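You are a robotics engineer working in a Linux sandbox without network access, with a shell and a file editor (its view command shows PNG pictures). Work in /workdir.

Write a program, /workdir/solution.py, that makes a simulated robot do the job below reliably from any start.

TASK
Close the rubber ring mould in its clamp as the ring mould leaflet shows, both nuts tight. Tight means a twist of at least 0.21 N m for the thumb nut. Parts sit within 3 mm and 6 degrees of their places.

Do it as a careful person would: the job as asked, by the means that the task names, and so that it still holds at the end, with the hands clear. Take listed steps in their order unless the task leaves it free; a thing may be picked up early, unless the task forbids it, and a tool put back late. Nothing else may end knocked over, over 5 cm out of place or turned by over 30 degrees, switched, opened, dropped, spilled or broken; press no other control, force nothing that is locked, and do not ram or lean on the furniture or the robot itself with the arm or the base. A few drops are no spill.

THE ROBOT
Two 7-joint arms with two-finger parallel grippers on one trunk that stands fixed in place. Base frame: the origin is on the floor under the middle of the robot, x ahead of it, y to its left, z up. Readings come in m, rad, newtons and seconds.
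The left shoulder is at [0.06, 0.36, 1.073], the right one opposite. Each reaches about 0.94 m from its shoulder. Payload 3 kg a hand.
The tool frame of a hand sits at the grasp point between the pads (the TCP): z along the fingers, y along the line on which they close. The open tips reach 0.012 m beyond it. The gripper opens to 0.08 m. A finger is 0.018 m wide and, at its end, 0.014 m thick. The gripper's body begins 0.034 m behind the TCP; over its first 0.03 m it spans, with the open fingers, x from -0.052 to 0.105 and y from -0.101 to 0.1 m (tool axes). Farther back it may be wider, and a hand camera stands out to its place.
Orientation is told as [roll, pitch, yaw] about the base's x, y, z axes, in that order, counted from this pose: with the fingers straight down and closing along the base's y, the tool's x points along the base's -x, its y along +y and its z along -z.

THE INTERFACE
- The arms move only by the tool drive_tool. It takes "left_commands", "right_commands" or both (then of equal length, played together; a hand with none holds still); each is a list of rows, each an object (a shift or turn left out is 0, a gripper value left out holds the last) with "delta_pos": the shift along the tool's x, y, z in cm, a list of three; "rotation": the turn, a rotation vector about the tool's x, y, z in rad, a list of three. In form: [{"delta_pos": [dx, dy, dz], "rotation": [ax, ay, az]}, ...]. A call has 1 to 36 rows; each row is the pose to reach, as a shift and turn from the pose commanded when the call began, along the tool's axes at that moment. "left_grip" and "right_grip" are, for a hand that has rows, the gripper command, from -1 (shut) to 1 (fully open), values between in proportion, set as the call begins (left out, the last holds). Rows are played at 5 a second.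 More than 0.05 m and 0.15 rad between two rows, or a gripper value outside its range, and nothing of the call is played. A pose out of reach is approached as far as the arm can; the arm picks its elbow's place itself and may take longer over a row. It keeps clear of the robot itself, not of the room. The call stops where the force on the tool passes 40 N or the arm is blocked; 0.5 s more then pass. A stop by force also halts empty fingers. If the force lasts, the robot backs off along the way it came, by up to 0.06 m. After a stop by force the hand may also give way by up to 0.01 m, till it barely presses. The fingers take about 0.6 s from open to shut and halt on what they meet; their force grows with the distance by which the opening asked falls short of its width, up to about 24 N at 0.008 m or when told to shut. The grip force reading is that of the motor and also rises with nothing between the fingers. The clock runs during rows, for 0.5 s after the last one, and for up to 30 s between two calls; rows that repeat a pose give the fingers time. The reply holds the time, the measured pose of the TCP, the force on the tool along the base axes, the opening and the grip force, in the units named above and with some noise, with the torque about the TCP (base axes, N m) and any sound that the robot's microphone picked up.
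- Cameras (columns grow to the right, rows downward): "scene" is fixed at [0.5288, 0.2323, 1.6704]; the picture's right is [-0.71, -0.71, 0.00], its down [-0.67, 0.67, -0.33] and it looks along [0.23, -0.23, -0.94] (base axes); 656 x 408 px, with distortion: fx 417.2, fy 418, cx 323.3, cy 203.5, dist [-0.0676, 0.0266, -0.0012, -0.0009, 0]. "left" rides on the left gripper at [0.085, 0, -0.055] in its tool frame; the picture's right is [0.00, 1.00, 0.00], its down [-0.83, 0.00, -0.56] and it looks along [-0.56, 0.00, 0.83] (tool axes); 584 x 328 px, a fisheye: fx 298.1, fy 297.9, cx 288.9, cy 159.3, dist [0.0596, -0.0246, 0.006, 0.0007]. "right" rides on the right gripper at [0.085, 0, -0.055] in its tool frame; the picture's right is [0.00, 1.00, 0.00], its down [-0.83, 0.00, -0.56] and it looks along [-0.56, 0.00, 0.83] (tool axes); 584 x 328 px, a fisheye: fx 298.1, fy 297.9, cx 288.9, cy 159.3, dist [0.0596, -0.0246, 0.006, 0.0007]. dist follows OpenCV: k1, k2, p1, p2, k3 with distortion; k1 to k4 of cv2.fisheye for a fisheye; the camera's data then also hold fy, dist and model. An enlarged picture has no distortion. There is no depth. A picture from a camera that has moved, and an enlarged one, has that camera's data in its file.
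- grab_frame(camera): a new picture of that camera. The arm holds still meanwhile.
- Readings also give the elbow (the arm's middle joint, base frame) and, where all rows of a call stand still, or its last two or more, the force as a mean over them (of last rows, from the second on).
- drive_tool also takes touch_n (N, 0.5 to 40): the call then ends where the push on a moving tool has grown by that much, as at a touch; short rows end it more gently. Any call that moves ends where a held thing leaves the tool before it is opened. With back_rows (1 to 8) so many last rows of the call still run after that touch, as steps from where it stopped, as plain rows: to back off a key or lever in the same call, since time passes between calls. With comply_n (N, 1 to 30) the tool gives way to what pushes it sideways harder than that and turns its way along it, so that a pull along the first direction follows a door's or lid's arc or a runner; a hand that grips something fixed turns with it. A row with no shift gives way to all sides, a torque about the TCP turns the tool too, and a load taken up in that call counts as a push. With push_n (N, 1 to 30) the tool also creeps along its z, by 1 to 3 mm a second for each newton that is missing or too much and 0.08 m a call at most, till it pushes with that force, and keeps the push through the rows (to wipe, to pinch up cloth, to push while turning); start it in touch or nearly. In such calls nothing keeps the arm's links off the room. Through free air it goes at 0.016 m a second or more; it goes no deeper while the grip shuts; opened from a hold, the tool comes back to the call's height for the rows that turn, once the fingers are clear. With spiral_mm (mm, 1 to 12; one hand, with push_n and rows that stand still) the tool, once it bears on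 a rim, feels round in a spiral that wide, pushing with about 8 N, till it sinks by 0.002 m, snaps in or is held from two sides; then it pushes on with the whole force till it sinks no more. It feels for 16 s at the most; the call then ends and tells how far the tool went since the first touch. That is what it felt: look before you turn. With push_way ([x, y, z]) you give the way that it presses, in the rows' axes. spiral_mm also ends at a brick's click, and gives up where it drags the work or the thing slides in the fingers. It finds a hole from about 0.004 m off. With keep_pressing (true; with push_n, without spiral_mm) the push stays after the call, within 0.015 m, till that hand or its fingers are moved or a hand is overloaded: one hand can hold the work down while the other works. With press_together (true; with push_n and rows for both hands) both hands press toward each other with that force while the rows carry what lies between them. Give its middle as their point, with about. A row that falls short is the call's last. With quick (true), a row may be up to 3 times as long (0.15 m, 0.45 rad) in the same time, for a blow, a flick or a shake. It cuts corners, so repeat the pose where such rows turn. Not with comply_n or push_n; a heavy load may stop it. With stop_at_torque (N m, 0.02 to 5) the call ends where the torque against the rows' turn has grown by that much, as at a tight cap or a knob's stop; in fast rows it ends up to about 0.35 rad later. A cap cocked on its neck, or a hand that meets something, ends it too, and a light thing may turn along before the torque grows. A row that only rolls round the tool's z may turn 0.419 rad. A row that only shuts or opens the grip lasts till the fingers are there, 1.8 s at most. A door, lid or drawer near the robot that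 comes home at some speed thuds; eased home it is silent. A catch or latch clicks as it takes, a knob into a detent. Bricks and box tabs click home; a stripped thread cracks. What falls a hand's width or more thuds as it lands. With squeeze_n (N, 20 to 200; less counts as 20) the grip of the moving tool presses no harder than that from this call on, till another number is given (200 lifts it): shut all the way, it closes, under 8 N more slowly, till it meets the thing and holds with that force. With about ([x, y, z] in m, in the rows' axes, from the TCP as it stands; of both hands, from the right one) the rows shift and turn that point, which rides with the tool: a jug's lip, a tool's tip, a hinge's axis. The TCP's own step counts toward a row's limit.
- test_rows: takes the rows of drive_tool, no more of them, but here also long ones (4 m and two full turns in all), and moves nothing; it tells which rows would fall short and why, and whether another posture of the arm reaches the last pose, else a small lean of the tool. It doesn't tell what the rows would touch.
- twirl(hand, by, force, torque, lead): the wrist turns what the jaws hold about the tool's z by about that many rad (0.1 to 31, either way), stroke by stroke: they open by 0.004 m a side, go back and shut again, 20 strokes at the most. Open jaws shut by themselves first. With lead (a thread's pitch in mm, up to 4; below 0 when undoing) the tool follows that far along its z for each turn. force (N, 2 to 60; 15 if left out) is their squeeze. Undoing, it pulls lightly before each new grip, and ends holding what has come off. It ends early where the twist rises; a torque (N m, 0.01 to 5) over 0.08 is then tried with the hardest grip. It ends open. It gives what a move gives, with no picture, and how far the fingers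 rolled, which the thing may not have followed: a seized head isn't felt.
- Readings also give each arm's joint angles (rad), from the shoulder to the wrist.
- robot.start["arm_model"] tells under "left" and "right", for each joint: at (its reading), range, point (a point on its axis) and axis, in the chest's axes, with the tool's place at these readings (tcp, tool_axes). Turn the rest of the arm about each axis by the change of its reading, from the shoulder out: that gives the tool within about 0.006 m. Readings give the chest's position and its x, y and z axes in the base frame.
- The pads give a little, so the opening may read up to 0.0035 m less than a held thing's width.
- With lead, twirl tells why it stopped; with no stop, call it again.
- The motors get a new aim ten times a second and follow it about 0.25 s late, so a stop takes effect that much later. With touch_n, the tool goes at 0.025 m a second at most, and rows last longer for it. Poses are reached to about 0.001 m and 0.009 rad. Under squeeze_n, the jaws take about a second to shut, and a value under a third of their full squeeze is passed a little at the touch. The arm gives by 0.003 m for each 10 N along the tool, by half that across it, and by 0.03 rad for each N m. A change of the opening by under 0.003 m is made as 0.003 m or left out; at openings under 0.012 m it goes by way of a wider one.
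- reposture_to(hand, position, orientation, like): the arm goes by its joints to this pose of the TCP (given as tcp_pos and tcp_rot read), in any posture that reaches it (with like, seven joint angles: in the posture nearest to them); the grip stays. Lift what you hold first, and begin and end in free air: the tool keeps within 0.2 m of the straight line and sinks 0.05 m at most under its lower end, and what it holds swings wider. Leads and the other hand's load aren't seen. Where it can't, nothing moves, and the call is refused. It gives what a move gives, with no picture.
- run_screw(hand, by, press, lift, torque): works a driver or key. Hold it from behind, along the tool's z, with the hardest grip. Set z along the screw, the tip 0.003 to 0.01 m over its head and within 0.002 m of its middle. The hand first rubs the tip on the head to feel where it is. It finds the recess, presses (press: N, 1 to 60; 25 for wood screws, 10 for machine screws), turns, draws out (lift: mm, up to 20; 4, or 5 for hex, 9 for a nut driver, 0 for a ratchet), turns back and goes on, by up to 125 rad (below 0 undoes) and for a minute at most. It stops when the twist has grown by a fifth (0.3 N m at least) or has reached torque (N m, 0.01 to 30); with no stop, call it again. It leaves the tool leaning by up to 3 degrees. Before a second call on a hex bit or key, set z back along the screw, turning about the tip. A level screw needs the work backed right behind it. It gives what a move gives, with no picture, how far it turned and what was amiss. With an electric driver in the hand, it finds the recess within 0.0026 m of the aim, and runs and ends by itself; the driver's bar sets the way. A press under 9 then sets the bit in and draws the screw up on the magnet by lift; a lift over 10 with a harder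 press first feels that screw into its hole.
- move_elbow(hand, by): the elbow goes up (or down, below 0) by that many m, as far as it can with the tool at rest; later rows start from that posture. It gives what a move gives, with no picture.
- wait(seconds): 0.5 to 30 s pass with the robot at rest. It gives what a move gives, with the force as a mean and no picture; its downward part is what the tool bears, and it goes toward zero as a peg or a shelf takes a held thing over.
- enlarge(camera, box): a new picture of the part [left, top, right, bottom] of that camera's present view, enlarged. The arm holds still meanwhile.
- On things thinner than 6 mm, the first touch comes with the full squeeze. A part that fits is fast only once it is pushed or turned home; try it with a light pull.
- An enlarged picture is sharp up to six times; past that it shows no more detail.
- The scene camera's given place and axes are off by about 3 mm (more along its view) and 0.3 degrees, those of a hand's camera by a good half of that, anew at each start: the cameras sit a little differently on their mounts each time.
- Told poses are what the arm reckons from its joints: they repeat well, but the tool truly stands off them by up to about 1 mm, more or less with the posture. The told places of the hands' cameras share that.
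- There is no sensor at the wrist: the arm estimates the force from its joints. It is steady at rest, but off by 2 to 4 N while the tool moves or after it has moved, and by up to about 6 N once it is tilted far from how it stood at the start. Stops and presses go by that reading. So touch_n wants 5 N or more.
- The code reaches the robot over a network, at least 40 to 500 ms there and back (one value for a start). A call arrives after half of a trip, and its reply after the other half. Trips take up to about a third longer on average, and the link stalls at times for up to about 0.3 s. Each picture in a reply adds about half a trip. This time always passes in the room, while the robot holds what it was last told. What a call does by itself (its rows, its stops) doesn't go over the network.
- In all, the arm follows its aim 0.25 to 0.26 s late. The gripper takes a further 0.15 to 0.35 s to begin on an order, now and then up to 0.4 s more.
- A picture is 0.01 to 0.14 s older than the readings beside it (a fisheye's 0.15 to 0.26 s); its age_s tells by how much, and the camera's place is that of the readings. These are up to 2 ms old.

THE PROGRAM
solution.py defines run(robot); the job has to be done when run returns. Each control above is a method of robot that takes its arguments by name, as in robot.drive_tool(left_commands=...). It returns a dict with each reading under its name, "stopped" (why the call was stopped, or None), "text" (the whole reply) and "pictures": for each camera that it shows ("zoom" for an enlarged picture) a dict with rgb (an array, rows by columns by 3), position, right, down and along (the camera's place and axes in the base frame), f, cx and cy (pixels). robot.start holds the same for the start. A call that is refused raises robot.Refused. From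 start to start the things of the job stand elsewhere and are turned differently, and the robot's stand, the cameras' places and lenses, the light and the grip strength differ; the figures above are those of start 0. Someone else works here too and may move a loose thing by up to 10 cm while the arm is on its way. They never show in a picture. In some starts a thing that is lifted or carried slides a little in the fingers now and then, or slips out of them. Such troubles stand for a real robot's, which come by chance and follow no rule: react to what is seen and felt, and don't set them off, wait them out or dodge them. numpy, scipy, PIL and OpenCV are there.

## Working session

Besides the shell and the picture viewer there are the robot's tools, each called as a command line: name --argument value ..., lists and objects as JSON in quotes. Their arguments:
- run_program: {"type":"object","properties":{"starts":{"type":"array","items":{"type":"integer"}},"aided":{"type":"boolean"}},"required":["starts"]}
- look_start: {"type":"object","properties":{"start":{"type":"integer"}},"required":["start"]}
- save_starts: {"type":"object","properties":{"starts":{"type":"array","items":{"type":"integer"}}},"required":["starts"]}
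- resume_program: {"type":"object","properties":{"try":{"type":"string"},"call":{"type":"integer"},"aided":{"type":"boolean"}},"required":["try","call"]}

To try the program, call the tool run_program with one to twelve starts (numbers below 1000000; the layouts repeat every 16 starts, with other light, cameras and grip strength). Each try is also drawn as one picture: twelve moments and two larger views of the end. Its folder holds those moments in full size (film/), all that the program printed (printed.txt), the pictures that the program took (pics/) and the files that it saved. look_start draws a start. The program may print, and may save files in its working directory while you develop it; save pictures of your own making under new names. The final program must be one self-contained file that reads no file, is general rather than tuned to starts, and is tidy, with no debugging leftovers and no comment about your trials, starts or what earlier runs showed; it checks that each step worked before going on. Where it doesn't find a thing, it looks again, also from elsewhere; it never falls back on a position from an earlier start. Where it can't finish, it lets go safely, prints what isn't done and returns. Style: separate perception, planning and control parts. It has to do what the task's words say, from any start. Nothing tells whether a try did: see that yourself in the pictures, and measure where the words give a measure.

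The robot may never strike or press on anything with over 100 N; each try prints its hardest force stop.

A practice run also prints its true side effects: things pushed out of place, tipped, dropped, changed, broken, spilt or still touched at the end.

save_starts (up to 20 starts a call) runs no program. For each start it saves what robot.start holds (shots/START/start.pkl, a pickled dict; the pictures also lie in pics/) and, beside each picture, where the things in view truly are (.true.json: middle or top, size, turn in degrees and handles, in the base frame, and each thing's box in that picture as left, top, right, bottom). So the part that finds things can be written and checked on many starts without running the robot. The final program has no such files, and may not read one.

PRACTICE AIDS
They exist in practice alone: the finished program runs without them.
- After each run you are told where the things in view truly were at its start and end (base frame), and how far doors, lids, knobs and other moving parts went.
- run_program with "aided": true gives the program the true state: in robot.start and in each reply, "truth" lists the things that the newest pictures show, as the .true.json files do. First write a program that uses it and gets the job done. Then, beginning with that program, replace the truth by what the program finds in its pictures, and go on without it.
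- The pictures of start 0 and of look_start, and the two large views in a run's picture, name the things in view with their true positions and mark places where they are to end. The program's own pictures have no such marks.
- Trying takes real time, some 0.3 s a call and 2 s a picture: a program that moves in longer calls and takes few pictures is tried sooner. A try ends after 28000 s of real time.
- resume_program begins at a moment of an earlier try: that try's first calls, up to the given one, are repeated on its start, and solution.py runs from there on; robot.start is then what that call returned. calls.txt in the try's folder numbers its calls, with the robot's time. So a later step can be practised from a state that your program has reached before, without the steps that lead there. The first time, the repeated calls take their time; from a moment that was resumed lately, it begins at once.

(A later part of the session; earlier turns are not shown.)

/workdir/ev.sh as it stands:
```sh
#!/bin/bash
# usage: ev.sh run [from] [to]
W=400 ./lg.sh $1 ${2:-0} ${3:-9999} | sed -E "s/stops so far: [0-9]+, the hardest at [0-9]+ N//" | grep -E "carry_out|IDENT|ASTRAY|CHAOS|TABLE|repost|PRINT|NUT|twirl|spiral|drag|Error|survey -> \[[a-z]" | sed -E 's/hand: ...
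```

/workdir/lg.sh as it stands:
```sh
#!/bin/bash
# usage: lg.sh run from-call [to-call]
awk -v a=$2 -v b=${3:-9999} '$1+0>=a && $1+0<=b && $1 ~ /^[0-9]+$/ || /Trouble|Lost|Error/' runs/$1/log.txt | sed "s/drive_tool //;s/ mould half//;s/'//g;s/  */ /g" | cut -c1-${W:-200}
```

run_program --starts '[82,87,88,90,91,92]' --aided true

```text
start 82: the program ran to its end; ended at 2199 s after 798 calls; force stops 0; side effects: none; picture: runs/039_start82/film.png
truly, at the start (base frame, m): mould clamp middle [0.579, 0.036, 0.776], turned 106.0 degrees; yellow mould half middle [0.528, 0.251, 0.748], turned -147.0 degrees; pink mould half middle [0.561, -0.114, 0.748], turned 122.0 degrees; pressure plate middle [0.429, 0.04, 0.744], turned -86.0 degrees; slim brass core middle [0.694, 0.099, 0.751], turned -44.0 degrees; stout brass core middle [0.678, -0.107, 0.751], turned -40.0 degrees; brass sprue bush middle [0.689, 0.057, 0.757], turned -16.0 degrees; thumb nut middle [0.472, -0.084, 0.747], turned 164.0 degrees; thumb nut middle [0.445, 0.262, 0.747], turned -129.0 degrees; black case middle [0.53, 0.36, 0.749], turned -94.0 degrees; orange case middle [0.62, 0.355, 0.749], turned -82.0 degrees; white card box right front ear middle [0.483, 0.442, 0.741], turned to -0.0 degrees (shut 90.0, open 0.0); white card box right side middle [0.568, 0.442, 0.741], turned to 0.0 degrees (shut 90.0, open 0.0); bush block middle [0.67, 0.19, 0.75], turned -90.0 degrees; white card box right back ear middle [0.651, 0.442, 0.741], turned to 0.0 degrees (shut 90.0, open 0.0); white card box front wall middle [0.485, 0.55, 0.741], turned to -0.0 degrees (shut 90.0, open 0.0)
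truly, at the end (base frame, m): mould clamp middle [0.577, 0.034, 0.776], turned 105.0 degrees; yellow mould half middle [0.577, 0.034, 0.76], turned 105.0 degrees; pink mould half middle [0.578, 0.034, 0.776], turned 104.0 degrees; pressure plate middle [0.577, 0.034, 0.788], turned -76.0 degrees; slim brass core middle [0.582, 0.018, 0.771], turned -42.0 degrees; stout brass core middle [0.574, 0.05, 0.771], turned -51.0 degrees; brass sprue bush middle [0.595, 0.038, 0.789], turned -180.0 degrees; thumb nut middle [0.563, 0.088, 0.799], turned 116.0 degrees; thumb nut middle [0.591, -0.02, 0.799], turned -168.0 degrees; white card box inner wall middle [0.436, 0.55, 0.741], turned to 0.0 degrees (shut 90.0, open 0.0); white card box wall top middle [0.46, 0.55, 0.741], turned to -0.0 degrees (shut 90.0, open 0.0); white card box front wall middle [0.485, 0.55, 0.741], turned to -0.0 degrees (shut 90.0, open 0.0); white card box right front ear middle [0.483, 0.442, 0.741], turned to -0.0 degrees (shut 90.0, open 0.0); white card box left front ear middle [0.483, 0.658, 0.741], turned to -0.0 degrees (shut 90.0, open 0.0); black case middle [0.53, 0.36, 0.749], turned -94.0 degrees; white card box middle [0.568, 0.55, 0.741], turned -90.0 degrees
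truly, parts that move: white card box right front ear turns from 90 (shut) to 0 (open) degrees: -0 at the start, -0 to -0 on the way, -0 at the end; white card box right side turns from 90 (shut) to 0 (open) degrees: 0 at the start, 0 to 0 on the way, 0 at the end; white card box right back ear turns from 90 (shut) to 0 (open) degrees: 0 at the start, 0 to 0 on the way, 0 at the end; white card box front wall turns from 90 (shut) to 0 (open) degrees: -0 at the start, -0 to -0 on the way, -0 at the end; white card box inner wall turns from 90 (shut) to 0 (open) degrees: 0 at the start, 0 to 0 on the way, 0 at the end; white card box wall top turns from 90 (shut) to 0 (open) degrees: -0 at the start, -0 to -0 on the way, -0 at the end; white card box left front ear turns from 90 (shut) to 0 (open) degrees: -0 at the start, -0 to -0 on the way, -0 at the end; white card box right lid wing turns from 90 (shut) to 0 (open) degrees: 0 at the start, 0 to 0 on the way, 0 at the end
50 Set back: the part slipped out of the fingers.
76 Set back: the yellow mould half is not where it was.
137 Set back: the part slipped out of the fingers.
191 Set back: the part slipped out of the fingers.
255 Set back: the part slipped out of the fingers.
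311 Set back: the part slipped out of the fingers.
345 Set back: the part slipped out of the fingers.
409 Set back: the pressure plate is not where it was.
619 Set back: the part slipped out of the fingers.
665 Set back: the sprue bush is not where it was.
713 Set back: the sprue bush cannot be brought to its place.
798 The mould is closed and both nuts are tight.

start 87: the program ran to its end; ended at 1219 s after 495 calls; force stops 0; side effects: none; picture: runs/039_start87/film.png
truly, at the start (base frame, m): mould clamp middle [0.688, 0.02, 0.776], turned -165.0 degrees; yellow mould half middle [0.543, -0.004, 0.748], turned 15.0 degrees; pink mould half middle [0.62, -0.116, 0.748], turned -41.0 degrees; pressure plate middle [0.475, 0.147, 0.744], turned -81.0 degrees; slim brass core middle [0.458, 0.262, 0.751], turned -91.0 degrees; stout brass core middle [0.543, -0.119, 0.751], turned 146.0 degrees; brass sprue bush middle [0.71, 0.204, 0.757], turned 140.0 degrees; thumb nut middle [0.471, -0.136, 0.747], turned -5.0 degrees; thumb nut middle [0.745, -0.182, 0.747], turned 157.0 degrees; orange case middle [0.62, 0.305, 0.749], turned -82.0 degrees; black case middle [0.53, 0.31, 0.749], turned -94.0 degrees; bush block middle [0.67, 0.14, 0.75], turned -90.0 degrees; white card box right side middle [0.568, 0.392, 0.741], turned to 0.0 degrees (shut 90.0, open 0.0); white card box right back ear middle [0.651, 0.392, 0.741], turned to 0.0 degrees (shut 90.0, open 0.0); white card box right front ear middle [0.483, 0.392, 0.741], turned to -0.0 degrees (shut 90.0, open 0.0); white card box right lid wing middle [0.732, 0.402, 0.741], turned to 0.0 degrees (shut 90.0, open 0.0)
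truly, at the end (base frame, m): mould clamp middle [0.675, 0.009, 0.776], turned -165.0 degrees; yellow mould half middle [0.676, 0.009, 0.76], turned -165.0 degrees; pink mould half middle [0.675, 0.009, 0.776], turned -165.0 degrees; pressure plate middle [0.664, 0.1, 0.755], turned -174.0 degrees; slim brass core middle [0.692, 0.013, 0.771], turned -117.0 degrees; stout brass core middle [0.66, 0.005, 0.771], turned -124.0 degrees; brass sprue bush middle [0.71, 0.204, 0.757], turned 140.0 degrees; thumb nut middle [0.471, -0.136, 0.747], turned -5.0 degrees; thumb nut middle [0.745, -0.182, 0.747], turned 157.0 degrees; bush block middle [0.67, 0.146, 0.75], turned -87.0 degrees; ring mould leaflet middle [0.919, 0.016, 0.873], turned -87.0 degrees; orange case middle [0.62, 0.305, 0.749], turned -82.0 degrees; black case middle [0.53, 0.31, 0.749], turned -94.0 degrees; white card box right back ear middle [0.651, 0.392, 0.741], turned to 0.0 degrees (shut 90.0, open 0.0); white card box right side middle [0.568, 0.392, 0.741], turned to 0.0 degrees (shut 90.0, open 0.0); white card box right lid wing middle [0.732, 0.402, 0.741], turned to 0.0 degrees (shut 90.0, open 0.0)
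truly, parts that move: white card box right side turns from 90 (shut) to 0 (open) degrees: 0 at the start, 0 to 0 on the way, 0 at the end; white card box right back ear turns from 90 (shut) to 0 (open) degrees: 0 at the start, 0 to 0 on the way, 0 at the end; white card box right front ear turns from 90 (shut) to 0 (open) degrees: -0 at the start, -0 to -0 on the way, -0 at the end; white card box right lid wing turns from 90 (shut) to 0 (open) degrees: 0 at the start, 0 to 0 on the way, 0 at the end; white card box inner wall turns from 90 (shut) to 0 (open) degrees: 0 at the start, 0 to 0 on the way, 0 at the end; white card box wall top turns from 90 (shut) to 0 (open) degrees: -0 at the start, -0 to -0 on the way, -0 at the end; white card box front wall turns from 90 (shut) to 0 (open) degrees: -0 at the start, -0 to -0 on the way, -0 at the end; white card box left front ear turns from 90 (shut) to 0 (open) degrees: -0 at the start, -0 to -0 on the way, -0 at the end
53 Set back: the part slipped out of the fingers.
171 Set back: the part slipped out of the fingers.
200 Planning anew: the stout core lies otherwise than was planned for.
230 Set back: the part slipped out of the fingers.
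292 Set back: the part slipped out of the fingers.
386 Set back: the part slipped out of the fingers.
423 Set back: the pressure plate cannot be brought to its place.
459 Set back: the pressure plate cannot be brought to its place.
495 Set back: the pressure plate cannot be brought to its place.
495 EXC KeyboardInterrupt('stuck')

start 88: the program ran to its end; ended at 1704 s after 523 calls; force stops 0; side effects: none; picture: runs/039_start88/film.png
truly, at the start (base frame, m): mould clamp middle [0.567, 0.009, 0.776], turned -114.0 degrees; yellow mould half middle [0.711, 0.236, 0.748], turned -19.0 degrees; pink mould half middle [0.714, -0.097, 0.748], turned -52.0 degrees; pressure plate middle [0.414, 0.083, 0.744], turned 80.0 degrees; slim brass core middle [0.707, 0.05, 0.751], turned -46.0 degrees; stout brass core middle [0.462, -0.139, 0.751], turned 25.0 degrees; brass sprue bush middle [0.637, -0.117, 0.757], turned -92.0 degrees; thumb nut middle [0.417, -0.087, 0.747], turned 27.0 degrees; thumb nut middle [0.575, -0.171, 0.747], turned -150.0 degrees; bush block middle [0.67, 0.14, 0.75], turned -90.0 degrees; orange case middle [0.62, 0.305, 0.749], turned -82.0 degrees; black case middle [0.53, 0.31, 0.749], turned -94.0 degrees; white card box right side middle [0.568, 0.392, 0.741], turned to 0.0 degrees (shut 90.0, open 0.0); white card box right back ear middle [0.651, 0.392, 0.741], turned to 0.0 degrees (shut 90.0, open 0.0); white card box right front ear middle [0.483, 0.392, 0.741], turned to -0.0 degrees (shut 90.0, open 0.0); ring mould leaflet middle [0.887, 0.107, 0.873], turned -92.0 degrees
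truly, at the end (base frame, m): mould clamp middle [0.566, 0.009, 0.776], turned -114.0 degrees; yellow mould half middle [0.567, 0.008, 0.76], turned -114.0 degrees; pink mould half middle [0.567, 0.008, 0.776], turned -114.0 degrees; pressure plate middle [0.566, 0.008, 0.788], turned 66.0 degrees; slim brass core middle [0.574, 0.024, 0.771], turned -11.0 degrees; stout brass core middle [0.561, -0.006, 0.771], turned -55.0 degrees; brass sprue bush middle [0.552, 0.015, 0.789], turned -89.0 degrees; thumb nut middle [0.543, -0.042, 0.799], turned -34.0 degrees; thumb nut middle [0.589, 0.06, 0.799], turned 150.0 degrees; white card box inner wall middle [0.436, 0.5, 0.741], turned to 0.0 degrees (shut 90.0, open 0.0); white card box wall top middle [0.46, 0.5, 0.741], turned to -0.0 degrees (shut 90.0, open 0.0); white card box front wall middle [0.485, 0.5, 0.741], turned to -0.0 degrees (shut 90.0, open 0.0); white card box right front ear middle [0.483, 0.392, 0.741], turned to -0.0 degrees (shut 90.0, open 0.0); white card box left front ear middle [0.483, 0.608, 0.741], turned to -0.0 degrees (shut 90.0, open 0.0); white card box middle [0.568, 0.5, 0.741], turned -90.0 degrees; white card box right side middle [0.568, 0.392, 0.741], turned to 0.0 degrees (shut 90.0, open 0.0)
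truly, parts that move: white card box right side turns from 90 (shut) to 0 (open) degrees: 0 at the start, 0 to 0 on the way, 0 at the end; white card box right back ear turns from 90 (shut) to 0 (open) degrees: 0 at the start, 0 to 0 on the way, 0 at the end; white card box right front ear turns from 90 (shut) to 0 (open) degrees: -0 at the start, -0 to -0 on the way, -0 at the end; white card box inner wall turns from 90 (shut) to 0 (open) degrees: 0 at the start, 0 to 0 on the way, 0 at the end; white card box wall top turns from 90 (shut) to 0 (open) degrees: -0 at the start, -0 to -0 on the way, -0 at the end; white card box front wall turns from 90 (shut) to 0 (open) degrees: -0 at the start, -0 to -0 on the way, -0 at the end; white card box left front ear turns from 90 (shut) to 0 (open) degrees: -0 at the start, -0 to -0 on the way, -0 at the end; white card box left side turns from 90 (shut) to 0 (open) degrees: 0 at the start, 0 to 0 on the way, 0 at the end
49 Set back: the part slipped out of the fingers.
106 Set back: the part slipped out of the fingers.
157 Set back: the part slipped out of the fingers.
209 Set back: the part slipped out of the fingers.
276 Set back: the part slipped out of the fingers.
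317 Set back: the part slipped out of the fingers.
460 Set back: the part slipped out of the fingers.
523 The mould is closed and both nuts are tight.

start 90: the program ran to its end; ended at 1506 s after 641 calls; force stops 0; side effects: none; picture: runs/039_start90/film.png
truly, at the start (base frame, m): mould clamp middle [0.636, 0.106, 0.776], turned -84.0 degrees; yellow mould half middle [0.503, 0.242, 0.748], turned 140.0 degrees; pink mould half middle [0.743, 0.002, 0.748], turned -79.0 degrees; pressure plate middle [0.534, 0.029, 0.744], turned 90.0 degrees; slim brass core middle [0.478, -0.056, 0.751], turned -135.0 degrees; stout brass core middle [0.597, 0.277, 0.751], turned -164.0 degrees; brass sprue bush middle [0.803, 0.242, 0.757], turned -175.0 degrees; thumb nut middle [0.516, 0.157, 0.747], turned 70.0 degrees; thumb nut middle [0.65, -0.017, 0.747], turned -163.0 degrees; bush block middle [0.72, 0.24, 0.75], turned -90.0 degrees; black case middle [0.58, 0.41, 0.749], turned -94.0 degrees; orange case middle [0.67, 0.405, 0.749], turned -82.0 degrees; white card box right side middle [0.618, 0.492, 0.741], turned to 0.0 degrees (shut 90.0, open 0.0); white card box right front ear middle [0.533, 0.492, 0.741], turned to -0.0 degrees (shut 90.0, open 0.0); white card box right back ear middle [0.701, 0.492, 0.741], turned to 0.0 degrees (shut 90.0, open 0.0); white card box right lid wing middle [0.782, 0.502, 0.741], turned to 0.0 degrees (shut 90.0, open 0.0)
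truly, at the end (base frame, m): mould clamp middle [0.636, 0.106, 0.776], turned -84.0 degrees; yellow mould half middle [0.637, 0.106, 0.76], turned -84.0 degrees; pink mould half middle [0.636, 0.105, 0.776], turned -84.0 degrees; pressure plate middle [0.544, 0.102, 0.752], turned 92.0 degrees; slim brass core middle [0.634, 0.123, 0.771], turned 152.0 degrees; stout brass core middle [0.638, 0.09, 0.771], turned -131.0 degrees; brass sprue bush middle [0.803, 0.242, 0.757], turned -175.0 degrees; thumb nut middle [0.512, 0.166, 0.749], turned 30.0 degrees; thumb nut middle [0.65, -0.017, 0.747], turned -163.0 degrees; bush block middle [0.72, 0.24, 0.75], turned -90.0 degrees; black case middle [0.58, 0.41, 0.749], turned -94.0 degrees; orange case middle [0.67, 0.405, 0.749], turned -82.0 degrees; white card box right front ear middle [0.533, 0.492, 0.741], turned to -0.0 degrees (shut 90.0, open 0.0); white card box right side middle [0.618, 0.492, 0.741], turned to 0.0 degrees (shut 90.0, open 0.0)
truly, parts that move: white card box right side turns from 90 (shut) to 0 (open) degrees: 0 at the start, 0 to 0 on the way, 0 at the end; white card box right front ear turns from 90 (shut) to 0 (open) degrees: -0 at the start, -0 to -0 on the way, -0 at the end; white card box right back ear turns from 90 (shut) to 0 (open) degrees: 0 at the start, 0 to 0 on the way, 0 at the end; white card box right lid wing turns from 90 (shut) to 0 (open) degrees: 0 at the start, 0 to 0 on the way, 0 at the end; white card box inner wall turns from 90 (shut) to 0 (open) degrees: 0 at the start, 0 to 0 on the way, 0 at the end; white card box wall top turns from 90 (shut) to 0 (open) degrees: -0 at the start, -0 to -0 on the way, -0 at the end; white card box front wall turns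 from 90 (shut) to 0 (open) degrees: -0 at the start, -0 to -0 on the way, -0 at the end; white card box left front ear turns from 90 (shut) to 0 (open) degrees: -0 at the start, -0 to -0 on the way, -0 at the end
50 Set back: the part slipped out of the fingers.
111 Set back: the part slipped out of the fingers.
174 Set back: the part slipped out of the fingers.
214 Set back: the slim core is not where it was.
316 Set back: the part slipped out of the fingers.
405 Set back: the pink mould half does not go home.
468 Set back: the part slipped out of the fingers.
499 Set back: the part slipped out of the fingers.
547 Set back: the pressure plate cannot be brought to its place.
594 Set back: the pressure plate cannot be brought to its place.
641 Set back: the pressure plate cannot be brought to its place.
641 EXC KeyboardInterrupt('stuck')

start 91: the program ran to its end; ended at 11758 s after 4943 calls; force stops 19, the hardest at 40 N; side effects: none; picture: runs/039_start91/film.png
truly, at the start (base frame, m): mould clamp middle [0.683, -0.018, 0.776], turned -99.0 degrees; yellow mould half middle [0.725, 0.226, 0.748], turned -105.0 degrees; pink mould half middle [0.76, -0.158, 0.748], turned -154.0 degrees; pressure plate middle [0.501, 0.021, 0.744], turned -76.0 degrees; slim brass core middle [0.571, 0.056, 0.751], turned -108.0 degrees; stout brass core middle [0.615, 0.206, 0.751], turned 99.0 degrees; brass sprue bush middle [0.513, -0.034, 0.757], turned -54.0 degrees; thumb nut middle [0.509, -0.196, 0.747], turned 155.0 degrees; thumb nut middle [0.586, -0.044, 0.747], turned 154.0 degrees; bush block middle [0.72, 0.14, 0.75], turned -90.0 degrees; black case middle [0.58, 0.31, 0.749], turned -94.0 degrees; orange case middle [0.67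, 0.305, 0.749], turned -82.0 degrees; white card box right front ear middle [0.533, 0.392, 0.741], turned to -0.0 degrees (shut 90.0, open 0.0); white card box right side middle [0.618, 0.392, 0.741], turned to 0.0 degrees (shut 90.0, open 0.0); white card box right back ear middle [0.701, 0.392, 0.741], turned to 0.0 degrees (shut 90.0, open 0.0)
truly, at the end (base frame, m): mould clamp middle [0.689, -0.02, 0.776], turned -99.0 degrees; yellow mould half middle [0.69, -0.019, 0.76], turned -99.0 degrees; pink mould half middle [0.689, -0.019, 0.776], turned -99.0 degrees; pressure plate middle [0.689, -0.019, 0.788], turned -99.0 degrees; slim brass core middle [0.692, -0.003, 0.771], turned -111.0 degrees; stout brass core middle [0.687, -0.035, 0.771], turned 92.0 degrees; brass sprue bush middle [0.598, 0.145, 0.757], turned -15.0 degrees; thumb nut middle [0.699, 0.036, 0.799], turned 128.0 degrees; thumb nut middle [0.68, -0.075, 0.799], turned 169.0 degrees; white card box inner wall middle [0.486, 0.5, 0.741], turned to 0.0 degrees (shut 90.0, open 0.0); white card box wall top middle [0.51, 0.5, 0.741], turned to -0.0 degrees (shut 90.0, open 0.0); white card box front wall middle [0.535, 0.5, 0.741], turned to -0.0 degrees (shut 90.0, open 0.0); white card box left front ear middle [0.533, 0.608, 0.741], turned to -0.0 degrees (shut 90.0, open 0.0); white card box right front ear middle [0.533, 0.392, 0.741], turned to -0.0 degrees (shut 90.0, open 0.0); white card box middle [0.618, 0.5, 0.741], turned -90.0 degrees; white card box left side middle [0.618, 0.608, 0.741], turned to 0.0 degrees (shut 90.0, open 0.0)
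truly, parts that move: white card box right front ear turns from 90 (shut) to 0 (open) degrees: -0 at the start, -0 to -0 on the way, -0 at the end; white card box right side turns from 90 (shut) to 0 (open) degrees: 0 at the start, 0 to 0 on the way, 0 at the end; white card box right back ear turns from 90 (shut) to 0 (open) degrees: 0 at the start, 0 to 0 on the way, 0 at the end; white card box inner wall turns from 90 (shut) to 0 (open) degrees: 0 at the start, 0 to 0 on the way, 0 at the end; white card box wall top turns from 90 (shut) to 0 (open) degrees: -0 at the start, -0 to -0 on the way, -0 at the end; white card box front wall turns from 90 (shut) to 0 (open) degrees: -0 at the start, -0 to -0 on the way, -0 at the end; white card box left front ear turns from 90 (shut) to 0 (open) degrees: -0 at the start, -0 to -0 on the way, -0 at the end; white card box left side turns from 90 (shut) to 0 (open) degrees: 0 at the start, 0 to 0 on the way, 0 at the end
65 Set back: the part slipped out of the fingers.
138 Set back: the part slipped out of the fingers.
191 Set back: the part slipped out of the fingers.
275 Set back: the part slipped out of the fingers.
359 Set back: the thumb nut is not where it was.
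442 Set back: the part slipped out of the fingers.
500 Set back: the part slipped out of the fingers.
669 Set back: the part slipped out of the fingers.
815 Set back: the sprue bush does not go home.
968 Set back: the sprue bush does not go home.
1078 Set back: the sprue bush does not go home.
1184 Set back: the sprue bush does not go home.
1341 Set back: the sprue bush does not go home.
1449 Set back: the sprue bush does not go home.
1560 Set back: the sprue bush does not go home.
1719 Set back: the sprue bush does not go home.
1829 Set back: the sprue bush does not go home.
1873 Set back: the sprue bush cannot be brought to its place.
2022 Set back: the sprue bush does not go home.
2517 Set back: the sprue bush does not go home.
2626 Set back: the sprue bush does not go home.
2765 Set back: the sprue bush does not go home.
2901 Set back: the sprue bush does not go home.
3061 Set back: the sprue bush does not go home.
3170 Set back: the sprue bush does not go home.
3279 Set back: the sprue bush does not go home.
3387 Set back: the sprue bush does not go home.
3431 Planning anew: the sprue bush lies otherwise than was planned for.
3541 Set back: the sprue bush does not go home.
3650 Set back: the sprue bush does not go home.
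3694 Planning anew: the sprue bush lies otherwise than was planned for.
3798 Set back: the sprue bush does not go home.
3966 Set back: the sprue bush does not go home.
4075 Set back: the sprue bush does not go home.
4228 Set back: the sprue bush does not go home.
4365 Set back: the sprue bush does not go home.
4522 Set back: the sprue bush does not go home.
4554 Set back: the sprue bush is not where it was.
4582 Planning anew: the sprue bush lies otherwise than was planned for.
4663 Set back: the sprue bush does not go home.
4706 Planning anew: the sprue bush lies otherwise than was planned for.
4816 Set back: the sprue bush does not go home.
4936 Set back: the sprue bush does not go home.
4943 Not done: the sprue bush is not in its place.

start 92: the program ran to its end; ended at 2191 s after 796 calls; force stops 2, the hardest at 230 N; side effects: none; picture: runs/039_start92/film.png
truly, at the start (base frame, m): mould clamp middle [0.694, -0.078, 0.776], turned -88.0 degrees; yellow mould half middle [0.547, 0.078, 0.748], turned -173.0 degrees; pink mould half middle [0.542, -0.234, 0.748], turned 172.0 degrees; pressure plate middle [0.818, -0.199, 0.744], turned -97.0 degrees; slim brass core middle [0.617, -0.1, 0.751], turned -31.0 degrees; stout brass core middle [0.575, -0.173, 0.751], turned -58.0 degrees; brass sprue bush middle [0.573, -0.067, 0.757], turned -160.0 degrees; thumb nut middle [0.51, -0.04, 0.747], turned 25.0 degrees; thumb nut middle [0.617, -0.262, 0.747], turned 4.0 degrees; black case middle [0.63, 0.21, 0.749], turned -94.0 degrees; white card box right front ear middle [0.583, 0.292, 0.741], turned to -0.0 degrees (shut 90.0, open 0.0)
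truly, at the end (base frame, m): mould clamp middle [0.692, -0.081, 0.776], turned -89.0 degrees; yellow mould half middle [0.693, -0.081, 0.76], turned -90.0 degrees; pink mould half middle [0.693, -0.081, 0.776], turned -91.0 degrees; pressure plate middle [0.693, -0.081, 0.788], turned -89.0 degrees; slim brass core middle [0.693, -0.064, 0.771], turned 93.0 degrees; stout brass core middle [0.693, -0.097, 0.771], turned 7.0 degrees; brass sprue bush middle [0.676, -0.08, 0.789], turned -76.0 degrees; thumb nut middle [0.693, -0.137, 0.799], turned -43.0 degrees; thumb nut middle [0.691, -0.025, 0.799], turned -65.0 degrees; white card box inner wall middle [0.536, 0.4, 0.741], turned to 0.0 degrees (shut 90.0, open 0.0); white card box left front ear middle [0.583, 0.508, 0.741], turned to -0.0 degrees (shut 90.0, open 0.0); white card box wall top middle [0.56, 0.4, 0.741], turned to -0.0 degrees (shut 90.0, open 0.0); white card box front wall middle [0.585, 0.4, 0.741], turned to -0.0 degrees (shut 90.0, open 0.0); red case middle [0.63, 0.59, 0.749], turned -85.0 degrees; white card box left side middle [0.668, 0.508, 0.741], turned to 0.0 degrees (shut 90.0, open 0.0); white card box right front ear middle [0.583, 0.292, 0.741], turned to -0.0 degrees (shut 90.0, open 0.0)
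truly, parts that move: white card box right front ear turns from 90 (shut) to 0 (open) degrees: -0 at the start, -0 to -0 on the way, -0 at the end; white card box inner wall turns from 90 (shut) to 0 (open) degrees: 0 at the start, 0 to 0 on the way, 0 at the end; white card box left front ear turns from 90 (shut) to 0 (open) degrees: -0 at the start, -0 to -0 on the way, -0 at the end; white card box wall top turns from 90 (shut) to 0 (open) degrees: -0 at the start, -0 to -0 on the way, -0 at the end; white card box front wall turns from 90 (shut) to 0 (open) degrees: -0 at the start, -0 to -0 on the way, -0 at the end; white card box left side turns from 90 (shut) to 0 (open) degrees: 0 at the start, 0 to 0 on the way, 0 at the end; white card box right side turns from 90 (shut) to 0 (open) degrees: 0 at the start, 0 to 0 on the way, 0 at the end; white card box right back ear turns from 90 (shut) to 0 (open) degrees: 0 at the start, 0 to 0 on the way, 0 at the end
58 Set back: the part slipped out of the fingers.
148 Set back: the part slipped out of the fingers.
175 Planning anew: the stout core lies otherwise than was planned for.
182 Set back: the part slipped out of the fingers.
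265 Set back: the part slipped out of the fingers.
320 Set back: the part slipped out of the fingers.
429 Set back: the part slipped out of the fingers.
473 Set back: the right hand met something on its way.
543 Set back: the part slipped out of the fingers.
731 Set back: the part slipped out of the fingers.
796 The mould is closed and both nuts are tight.
```

```bash
cd /workdir; ./ev.sh 039_start92 425 480 | cut -c1-220; W=230 ./lg.sh 039_start92 466 475; grep -n "force" runs/039_start92/log.txt | cut -c1-220 | head
```

```text
429 966 PRINT Set back: the part slipped out of the fingers.
439 985 survey -> [sprue bush]
453 1019 survey -> [pressure plate, sprue bush]
458 1038 IDENT sprue bush True [(sprue bush, array([558. , -64.1, 747.9]), 90, err=[-0. -0.5 -0.1] 0.0)]
468 1057 ASTRAY pressure plate v5 spot=[ 630. -116.] True mid=[ 631.2 -115. 751.1] lean=15 roll=-15 err=[0.2 0. 0.1] -0.6 [([0.631, -0.115, 0.751], 15
468 1057 drag 
473 1077 PRINT Set back: the right hand met something on its way.
467 1057 r n=17 {right_grip: 1.0} p=[676.7 -98.1 906.1] F=[-0.1 -1.2 -0.8] Mz=-0.14 w=79.9/0 j3=1.03 j7=-2.63 ez=1.24 | 
468 1057 ASTRAY pressure plate v5 spot=[ 630. -116.] True mid=[ 631.2 -115. 751.1] lean=15 roll=-15 err=[0.2 0. 0.1] -0.6 [([0.631, -0.115, 0.751], 15)]
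468 1057 fit pressure plate v5 sup=1.00 d=[ 0. -0. -0.] r=[-0. -0. 0.] err=[0.2 0. 0.1] -0.6
468 1057 drag 
469 1068 r n=34 {right_grip: -1.0} p=[ 630.3 -203.9 813.2] F=[ 0.5 -0.7 0. ] Mz=0.13 w=0.0/24 j3=0.28 j7=0.71 ez=1.30 | 
470 1068 fit pressure plate v1 sup=0.96 d=[ 0. -0.3 -0.2] r=[-0. -0. -0.] err=[ 0.3 -0.3 -0. ] -0.6
471 1070 r n=7 {} p=[ 629.1 -204.1 779.5] F=[-0.1 0.3 0.9] Mz=-0.03 w=0.0/24 j3=0.23 j7=0.76 ez=1.29 | 
472 1072 r n=4 {touch_n: 7.0} p=[ 629.9 -203.7 767.4] F=[ 0.8 -0.6 0.8] Mz=0.08 w=0.0/24 j3=0.19 j7=0.78 ez=1.28 | 
473 1077 r n=36 {} p=[628.4 -67.9 767.9] F=[-1.2 -1.9 1.5] Mz=0.04 w=0.5/0 j3=0.22 j7=0.96 ez=1.25 | stopped in row 26 (right hand): the force on the tool passed its limit at 40 N (the readings are from after the stop); the comman
473 1077 PRINT Set back: the right hand met something on its way.
474 1078 r n=1 {right_grip: -0.79} p=[628.4 -68. 768. ] F=[-0.4 -0.1 0.1] Mz=0.05 w=7.9/0 j3=0.22 j7=0.96 ez=1.25 | 
475 1081 r n=10 {} p=[628.9 -68.1 844. ] F=[ 0.3 -0.2 0.1] Mz=0.07 w=7.9/0 j3=0.31 j7=0.87 ez=1.30 | 
644:473  1077   drive_tool r n=36 {} p=[628.4 -67.9 767.9] F=[-1.2 -1.9  1.5] Mz=0.04 w=0.5/0 j3=0.22 j7=0.96 ez=1.25 | stopped in row 26 (right hand): the force on the tool passed its limit at 40 N (the readings are fro
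843:603  1385   drive_tool r n=1 {'right_grip': 0.5} p=[690.5 -83.8 802.6] F=[-1.3 -2.9  4.4] Mz=0.05 w=52.3/0 j3=0.27 j7=-0.96 ez=1.24 | stopped in row 1 (right hand): the force on the tool passed its limit at 230 N (th
989:645  1504   twirl r n=0 {'hand': 'right', 'by': 31.0, 'force': 15.0, 'torque': 0.08, 'lead': 1.25} p=[692.7 -24.2 812.3] F=[-1.1  0.8 -0.4] Mz=0.03 w=44.4/0 j3=-0.25 j7=1.94 ez=1.22 | fingers rolled: 13.788 strokes: 
990:646  1566   twirl r n=0 {'hand': 'right', 'by': np.float64(18.13), 'force': 15.0, 'torque': 0.08, 'lead': 1.25} p=[692.6 -25.1 809. ] F=[-0.6  0.   0. ] Mz=-0.04 w=42.5/0 j3=-0.24 j7=1.93 ez=1.21 | fingers rolled: 12
991:647  1594   twirl r n=0 {'hand': 'right', 'by': np.float64(5.56), 'force': 15.0, 'torque': 0.08, 'lead': 1.25} p=[692.  -24.1 807.8] F=[ 0.7 -1.   0.2] Mz=-0.03 w=42.5/0 j3=-0.12 j7=1.28 ez=1.22 | fingers rolled: 5.5
1008:655  1672   twirl r n=0 {'hand': 'right', 'by': 31.0, 'force': 15.0, 'torque': 0.08, 'lead': 1.25} p=[ 696.9 -136.3  812.2] F=[ 0.  -0.4 -0.1] Mz=0.05 w=44.4/0 j3=-0.33 j7=1.92 ez=1.25 | fingers rolled: 16.057 strok
1009:656  1744   twirl r n=0 {'hand': 'right', 'by': np.float64(15.42), 'force': 15.0, 'torque': 0.08, 'lead': 1.25} p=[ 696.7 -136.3  809.3] F=[-0.1 -0.4 -0.6] Mz=0.03 w=42.5/0 j3=-0.26 j7=1.67 ez=1.25 | fingers rolled:
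1019:662  1778   twirl r n=0 {'hand': 'right', 'by': np.float64(4.86), 'force': 15.0, 'torque': 0.08, 'lead': 1.25} p=[ 696.3 -136.7  807.9] F=[-0.5 -0.4 -0.7] Mz=-0.16 w=44.4/0 j3=0.01 j7=0.25 ez=1.25 | fingers rolled: 
1032:670  1833   twirl l n=0 {'hand': 'left', 'by': np.float64(10.97), 'force': 60.0, 'torque': 0.2, 'lead': 1.25} p=[692.3 -24.8 807.6] F=[0.4 1.1 1.5] Mz=0.29 w=44.2/0 j3=0.10 j7=-0.35 ez=1.19 | fingers rolled: 6.091 s
1045:678  1868   twirl r n=0 {'hand': 'right', 'by': np.float64(3.99), 'force': 60.0, 'torque': 0.45, 'lead': 1.25} p=[ 696.4 -136.7  807.7] F=[-2.1 -1.6  0.3] Mz=-0.03 w=43.2/0 j3=0.04 j7=0.24 ez=1.25 | fingers rolled: 
```

```bash
cd /workdir && W=330 ./lg.sh 039_start92 594 606; grep -n "^603" runs/039_start92/log.txt | cut -c200-700; ls -la --time-style=full-iso runs/039_*/log.txt | cut -c24-; grep -h "passed its limit" runs/0[23]*/log.txt | sed 's/.*limit at \([0-9]*\) N.*/\1/' | sort -n | uniq -c
```

```text
594 1360 r n=3 {} p=[694.3 -83.3 830.9] F=[-0.3 -0.7 -0.8] Mz=-0.02 w=51.6/31 j3=0.30 j7=-1.03 ez=1.25 | 
595 1362 r n=11 {touch_n: 7.0} p=[694.2 -83.9 798.3] F=[-1.1 -0.3 -1.2] Mz=0.05 w=51.6/30 j3=0.28 j7=-1.01 ez=1.23 | 
596 1362 fit pressure plate v1 sup=0.79 d=[-0.2 -1.1 0.9] r=[-1.2 -0.1 0. ] err=[-0. -0.7 0.3] -0.0
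596 1362 fit clamp v1 sup=0.81 d=[-0.3 0.2 -0.2] r=[0. 0. 0.2] err=[-0.2 0.4 -0.5] 0.3
596 1362 fit clamp v1 sup=0.81 d=[-0. 0. -0.1] r=[ 0. -0. 0.] err=[-0.3 0.4 -0.6] 0.4
596 1362 MEAS slid=[-0.2 -1.1 0.9] off=[ 0.3 -1.1 1.9] r=[-1.2 -0.2 -0.4]
597 1364 r n=5 {push_n: 12.0} p=[694.4 -83.6 797.4] F=[-6.6 -2.9 11.1] Mz=0.09 w=51.6/32 j3=0.28 j7=-1.02 ez=1.23 | 
598 1364 fit pressure plate v1 sup=0.67 d=[-0.1 -0.2 -0.1] r=[-0.6 -0.1 -0.1] err=[-0. -1.6 0.2] 0.0
598 1364 fit pressure plate v1 sup=0.66 d=[-0.1 -0.2 2.9] r=[-0.6 -0.1 -0.1] err=[-0. -1.6 0.2] 0.0
598 1364 fit pressure plate v1 sup=0.62 d=[-0.5 -2.4 7.2] r=[0.5 0. 0.2] err=[-0.3 -3.8 1.6] 0.3
598 1364 fit pressure plate v1 sup=0.67 d=[-0.1 -0.2 -3.1] r=[-0.6 -0.1 -0.1] err=[-0. -1.6 0.3] 0.0
598 1364 fit pressure plate v1 sup=0.62 d=[ 0.3 -1.7 8.5] r=[0.6 0.1 0.3] err=[ 0.4 -3.1 -0.1] 0.4
598 1364 fit pressure plate v1 sup=0.18 d=[ 0.3 -0.6 2.6] r=[-2.3 -0.1 0.1] err=[ 0.4 -1.8 -9. ] 0.2
598 1364 fit pressure plate v1 sup=0.64 d=[-0.1 -0.2 -0.1] r=[ 8. 0.2 -0.1] err=[-0. -1.6 0.2] -0.0
598 1364 fit pressure plate v1 sup=0.64 d=[-0.1 -0.2 2.9] r=[ 8. 0.2 -0.1] err=[-0. -1.6 0.2] -0.0
598 1364 fit pressure plate v1 sup=0.27 d=[-0. -2. 2.6] r=[ 3.5 0. -0. ] err=[ 0.1 -3. -3.1] 0.1
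598 1364 fit pressure plate v1 sup=0.45 d=[-0.4 5.1 -2.7] r=[ 8. 0.3 -0.2] err=[-0.3 3.7 0.7] -0.1
598 1364 fit pressure plate v1 sup=0.64 d=[-0.1 -0.2 8.8] r=[ 8. 0.2 -0.1] err=[-0. -1.6 0.2] -0.0
598 1364 fit pressure plate v1 sup=0.27 d=[ 0. -1.7 8.5] r=[ 3.9 0.1 -0. ] err=[ 0.1 -2.7 -3.2] 0.1
598 1364 fit pressure plate v1 sup=0.70 d=[-0.1 -0.2 -0.1] r=[-9.1 -0.4 -0. ] err=[-0. -1.5 0.2] 0.0
598 1364 fit pressure plate v1 sup=0.60 d=[ 0.5 -1.5 3.3] r=[-7.1 -0.2 0. ] err=[ 0.7 -3. 0.7] 0.1
598 1364 fit pressure plate v1 sup=0.21 d=[ 0.2 -1.4 2.7] r=[-3.5 -0.1 0.4] err=[ 0.3 -3.1 -2.9] 0.5
598 1364 fit pressure plate v1 sup=0.66 d=[-0.5 -2.4 -1.7] r=[-8. -0.2 0.3] err=[-0.4 -3.8 1.7] 0.4
598 1364 fit pressure plate v1 sup=0.66 d=[-0.5 -2.4 10.3] r=[-8. -0.2 0.3] err=[-0.4 -3.8 1.7] 0.3
598 1364 fit pressure plate v1 sup=0.40 d=[ 0.2 -8.1 10.8] r=[-7.1 -0.3 0. ] err=[ 0.3 -9.6 -0.8] 0.0
598 1364 fit clamp v1 sup=0.82 d=[ 0.1 0.1 -0.1] r=[-0. -0. -0.3] err=[-0.2 0.5 -0.7] 0.1
598 1364 fit clamp v1 sup=0.82 d=[-0. 0. -0.] r=[ 0. -0. -0.] err=[-0.2 0.6 -0.8] 0.1
598 1364 MEAS slid=[-0.1 -0.2 -0.1] off=[ 0.2 -1.2 1. ] r=[-1.8 0. -0.1]
599 1381 r n=5 {push_n: 14.0, spiral_mm: 3} p=[691.5 -85.8 797.6] F=[ 1.3 -3.3 6. ] Mz=0.95 w=51.8/31 j3=0.28 j7=-0.99 ez=1.23 | the right tool went since the first touch: [-0.0029, -0.002, 0.0003]
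600 1381 fit pressure plate v1 sup=0.68 d=[ 0.2 0.9 -0.2] r=[-0.3 0. 0.5] err=[-0.5 -1.8 0.3] -0.6
600 1381 fit pressure plate v1 sup=0.58 d=[-0.3 -1.6 4.3] r=[0.5 0. 0.7] err=[-1. -4.3 1.8] -0.4
600 1381 fit pressure plate v1 sup=0.58 d=[-0.3 -1.5 7.2] r=[0.5 0. 0.8] err=[-1. -4.2 1.7] -0.4
600 1381 fit pressure plate v1 sup=0.68 d=[ 0.2 0.9 -3.2] r=[-0.3 0. 0.5] err=[-0.5 -1.8 0.3] -0.6
600 1381 fit pressure plate v1 sup=0.33 d=[-1.4 1.3 3.8] r=[ 1.9 -0. 0.5] err=[-2.1 -1.5 -4.7] -0.6
600 1381 fit pressure plate v1 sup=0.04 d=[ 0.2 0.2 -3.3] r=[-1.2 -0. -0. ] err=[ -0.4 -2.4 -14.8] -1.2
600 1381 fit pressure plate v1 sup=0.63 d=[ 0.1 0.6 -0. ] r=[7.9 0. 0.4] err=[-0.6 -2. 0.5] -0.8
600 1381 fit pressure plate v1 sup=0.68 d=[0.2 0.8 2.8] r=[8.3 0. 0.5] err=[-0.5 -1.8 0.3] -0.6
600 1381 fit pressure plate v1 sup=0.43 d=[0.8 0.5 4.5] r=[ 7. -0.2 -0. ] err=[ 0.1 -2. -1. ] -1.2
600 1381 fit pressure plate v1 sup=0.45 d=[-0.1 6.6 -2.7] r=[ 8.1 -0. 0.4] err=[-0.7 3.9 0.8] -0.8
600 1381 fit pressure plate v1 sup=0.68 d=[0.2 0.9 8.8] r=[8.3 0. 0.5] err=[-0.5 -1.8 0.3] -0.6
600 1381 fit pressure plate v1 sup=0.43 d=[ 0.8 0.5 10.4] r=[ 6.9 -0.2 0. ] err=[ 0.1 -2.1 -1.1] -1.2
600 1381 fit pressure plate v1 sup=0.68 d=[ 0.2 0.9 -0.2] r=[-8.8 0. 0.5] err=[-0.5 -1.7 0.3] -0.6
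600 1381 fit pressure plate v1 sup=0.31 d=[-0.4 -1.7 0.4] r=[-3. 0. -0.9] err=[-1.1 -4.8 -2.2] -2.0
600 1381 fit pressure plate v1 sup=0.37 d=[ 0. -3.8 4.3] r=[-6.2 0. 0.3] err=[-0.6 -6.6 -1.2] -0.8
600 1381 fit pressure plate v1 sup=0.68 d=[ 0.2 0.9 -3.2] r=[-8.8 0. 0.5] err=[-0.5 -1.8 0.3] -0.6
600 1381 fit pressure plate v1 sup=0.37 d=[ 0.2 -8.5 9.2] r=[-8.6 0. 0.6] err=[ -0.4 -11.1 0.6] -0.5
600 1381 fit pressure plate v1 sup=0.34 d=[-0. -5.7 10.2] r=[-6.1 0. 0.2] err=[-0.7 -8.6 -1.4] -0.9
600 1381 fit clamp v1 sup=0.36 d=[-0.4 -0.3 -0. ] r=[-0. 0. 0.] err=[ 1.5 1.3 -0.8] 0.1
600 1381 MEAS slid=[ 0.2 0.9 -0.2] off=[-2.3 -2.4 1.1] r=[-1.6 -0.3 -1.7]
601 1383 r n=5 {push_n: 22.0} p=[691.5 -85.6 797.2] F=[-4.9 -5.6 21.5] Mz=0.78 w=51.6/31 j3=0.28 j7=-0.98 ez=1.23 | 
602 1383 fit pressure plate v1 sup=0.73 d=[ 0. 0.8 -0.3] r=[1. 0. 0.7] err=[-0.4 -0.9 0.6] -0.2
602 1383 fit pressure plate v1 sup=0.89 d=[0.1 1.1 2.5] r=[1.4 0.1 0.9] err=[-0.3 -0.6 0.4] 0.0
602 1383 fit clamp v1 sup=0.34 d=[-0.1 -0.3 0. ] r=[-0. 0. 0.3] err=[ 1.7 1.2 -0.7] 0.4
602 1383 MEAS slid=[ 0.1 1.1 -0.5] off=[-2.1 -1.1 0.2] r=[-0.3 -0.2 -1.1]
602 1383 let_go 
603 1385 r n=1 {right_grip: 0.5} p=[690.5 -83.8 802.6] F=[-1.3 -2.9 4.4] Mz=0.05 w=52.3/0 j3=0.27 j7=-0.96 ez=1.24 | stopped in row 1 (right hand): the force on the tool passed its limit at 230 N (the readings are from after the stop); the commanded pose is now the measured one
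604 1388 r n=8 {} p=[690. -83.4 846.9] F=[-0.5 -0.4 -0.3] Mz=0.08 w=52.6/0 j3=0.30 j7=-0.98 ez=1.26 | 
605 1388 fit clamp v1 sup=0.90 d=[ 0.8 -4.4 0.2] r=[0. 0. 0.3] err=[-0.3 0.2 -0.6] 0.4
605 1388 fit clamp v1 sup=0.90 d=[-0. -0. 0.] r=[0. 0. 0.] err=[-0.3 0.2 -0.6] 0.4
605 1388 fit pressure plate v1 sup=0.97 d=[ 0.1 -0.9 0. ] r=[ 0. 0. -0.1] err=[-0.2 0.2 -0.5] 0.3
605 1388 fit pressure plate v1 sup=0.97 d=[ 0.1 -0.9 -2.5] r=[ 0. 0. -0.1] err=[-0.2 0.2 -0.5] 0.3
605 1388 fit pressure plate v1 sup=0.98 d=[ 0.1 -0.9 -5. ] r=[ 0. 0. -0.1] err=[-0.2 0.2 -0.5] 0.3
605 1388 fit pressure plate v1 sup=0.47 d=[ 1.3 -0.4 0.9] r=[-0. 0. -0.] err=[1. 0.7 7.9] 0.3
605 1388 fit pressure plate v1 sup=0.47 d=[ 1.3 -0.4 -1.6] r=[-0. 0. -0.] err=[1. 0.7 7.9] 0.3
605 1388 fit pressure plate v1 sup=0.47 d=[ 1.3 -0.4 -4.1] r=[-0. 0. -0.] err=[1. 0.7 7.9] 0.3
605 1388 fit pressure plate v1 sup=0.46 d=[ 1.3 -0.1 -6.5] r=[-0. -0. -0.] err=[0.9 1.1 7.9] 0.3
605 1388 fit pressure plate v1 sup=0.19 d=[-0.6 0.1 -3.8] r=[ 0. 0. -0.1] err=[-0.9 1.2 13.1] 0.3
605 1388 fit pressure plate v1 sup=0.04 d=[ 0.1 -0.1 -0.4] r=[-0. -0. -0.2] err=[-0.2 1.1 19. ] 0.2
605 1388 fit pressure plate v1 sup=0.06 d=[-0.4 -0.8 2.4] r=[ 0. 0. -0.6] err=[-0.7 0.4 24.3] -0.2
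605 1388 fit pressure plate v1 sup=0.11 d=[ 2.2 0.6 -3.3] r=[-0. 0. -2.1] err=[ 1.8 1.7 21.1] -1.7
605 1388 fit pressure plate v1 sup=0.09 d=[ 0.4 -0.9 0.3] r=[ 0. -0. -0.7] err=[ 0.1 0.3 27.2] -0.3
605 1388 INPLACE pressure plate True mounted=True [(0.0, 0, 0.97), (0.0, 0, 0.97), (27.8, 0, 0.09)]
605 1388 carry_out thumb nut right cost=0.0 host=clamp tilt=[0.0, 0.0]
606 1391 r n=11 {right_grip: -0.07} p=[510.1 -39.5 801.3] F=[-1.3 -0.7 -0.6] Mz=0.16 w=37.4/0 j3=0.46 j7=-1.37 ez=1.31 | 
ts limit at 230 N (the readings are from after the stop); the commanded pose is now the measured one
t 125823 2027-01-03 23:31:36.990215086 +0000 runs/039_start82/log.txt
t  76136 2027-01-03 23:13:38.584260639 +0000 runs/039_start87/log.txt
t  92401 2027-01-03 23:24:58.168293127 +0000 runs/039_start88/log.txt
t 112388 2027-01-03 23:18:21.188274149 +0000 runs/039_start90/log.txt
t 897114 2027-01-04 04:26:32.246550963 +0000 runs/039_start91/log.txt
t 141276 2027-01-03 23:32:47.137415653 +0000 runs/039_start92/log.txt
     34 40
      1 54
      1 230
      1 276
```

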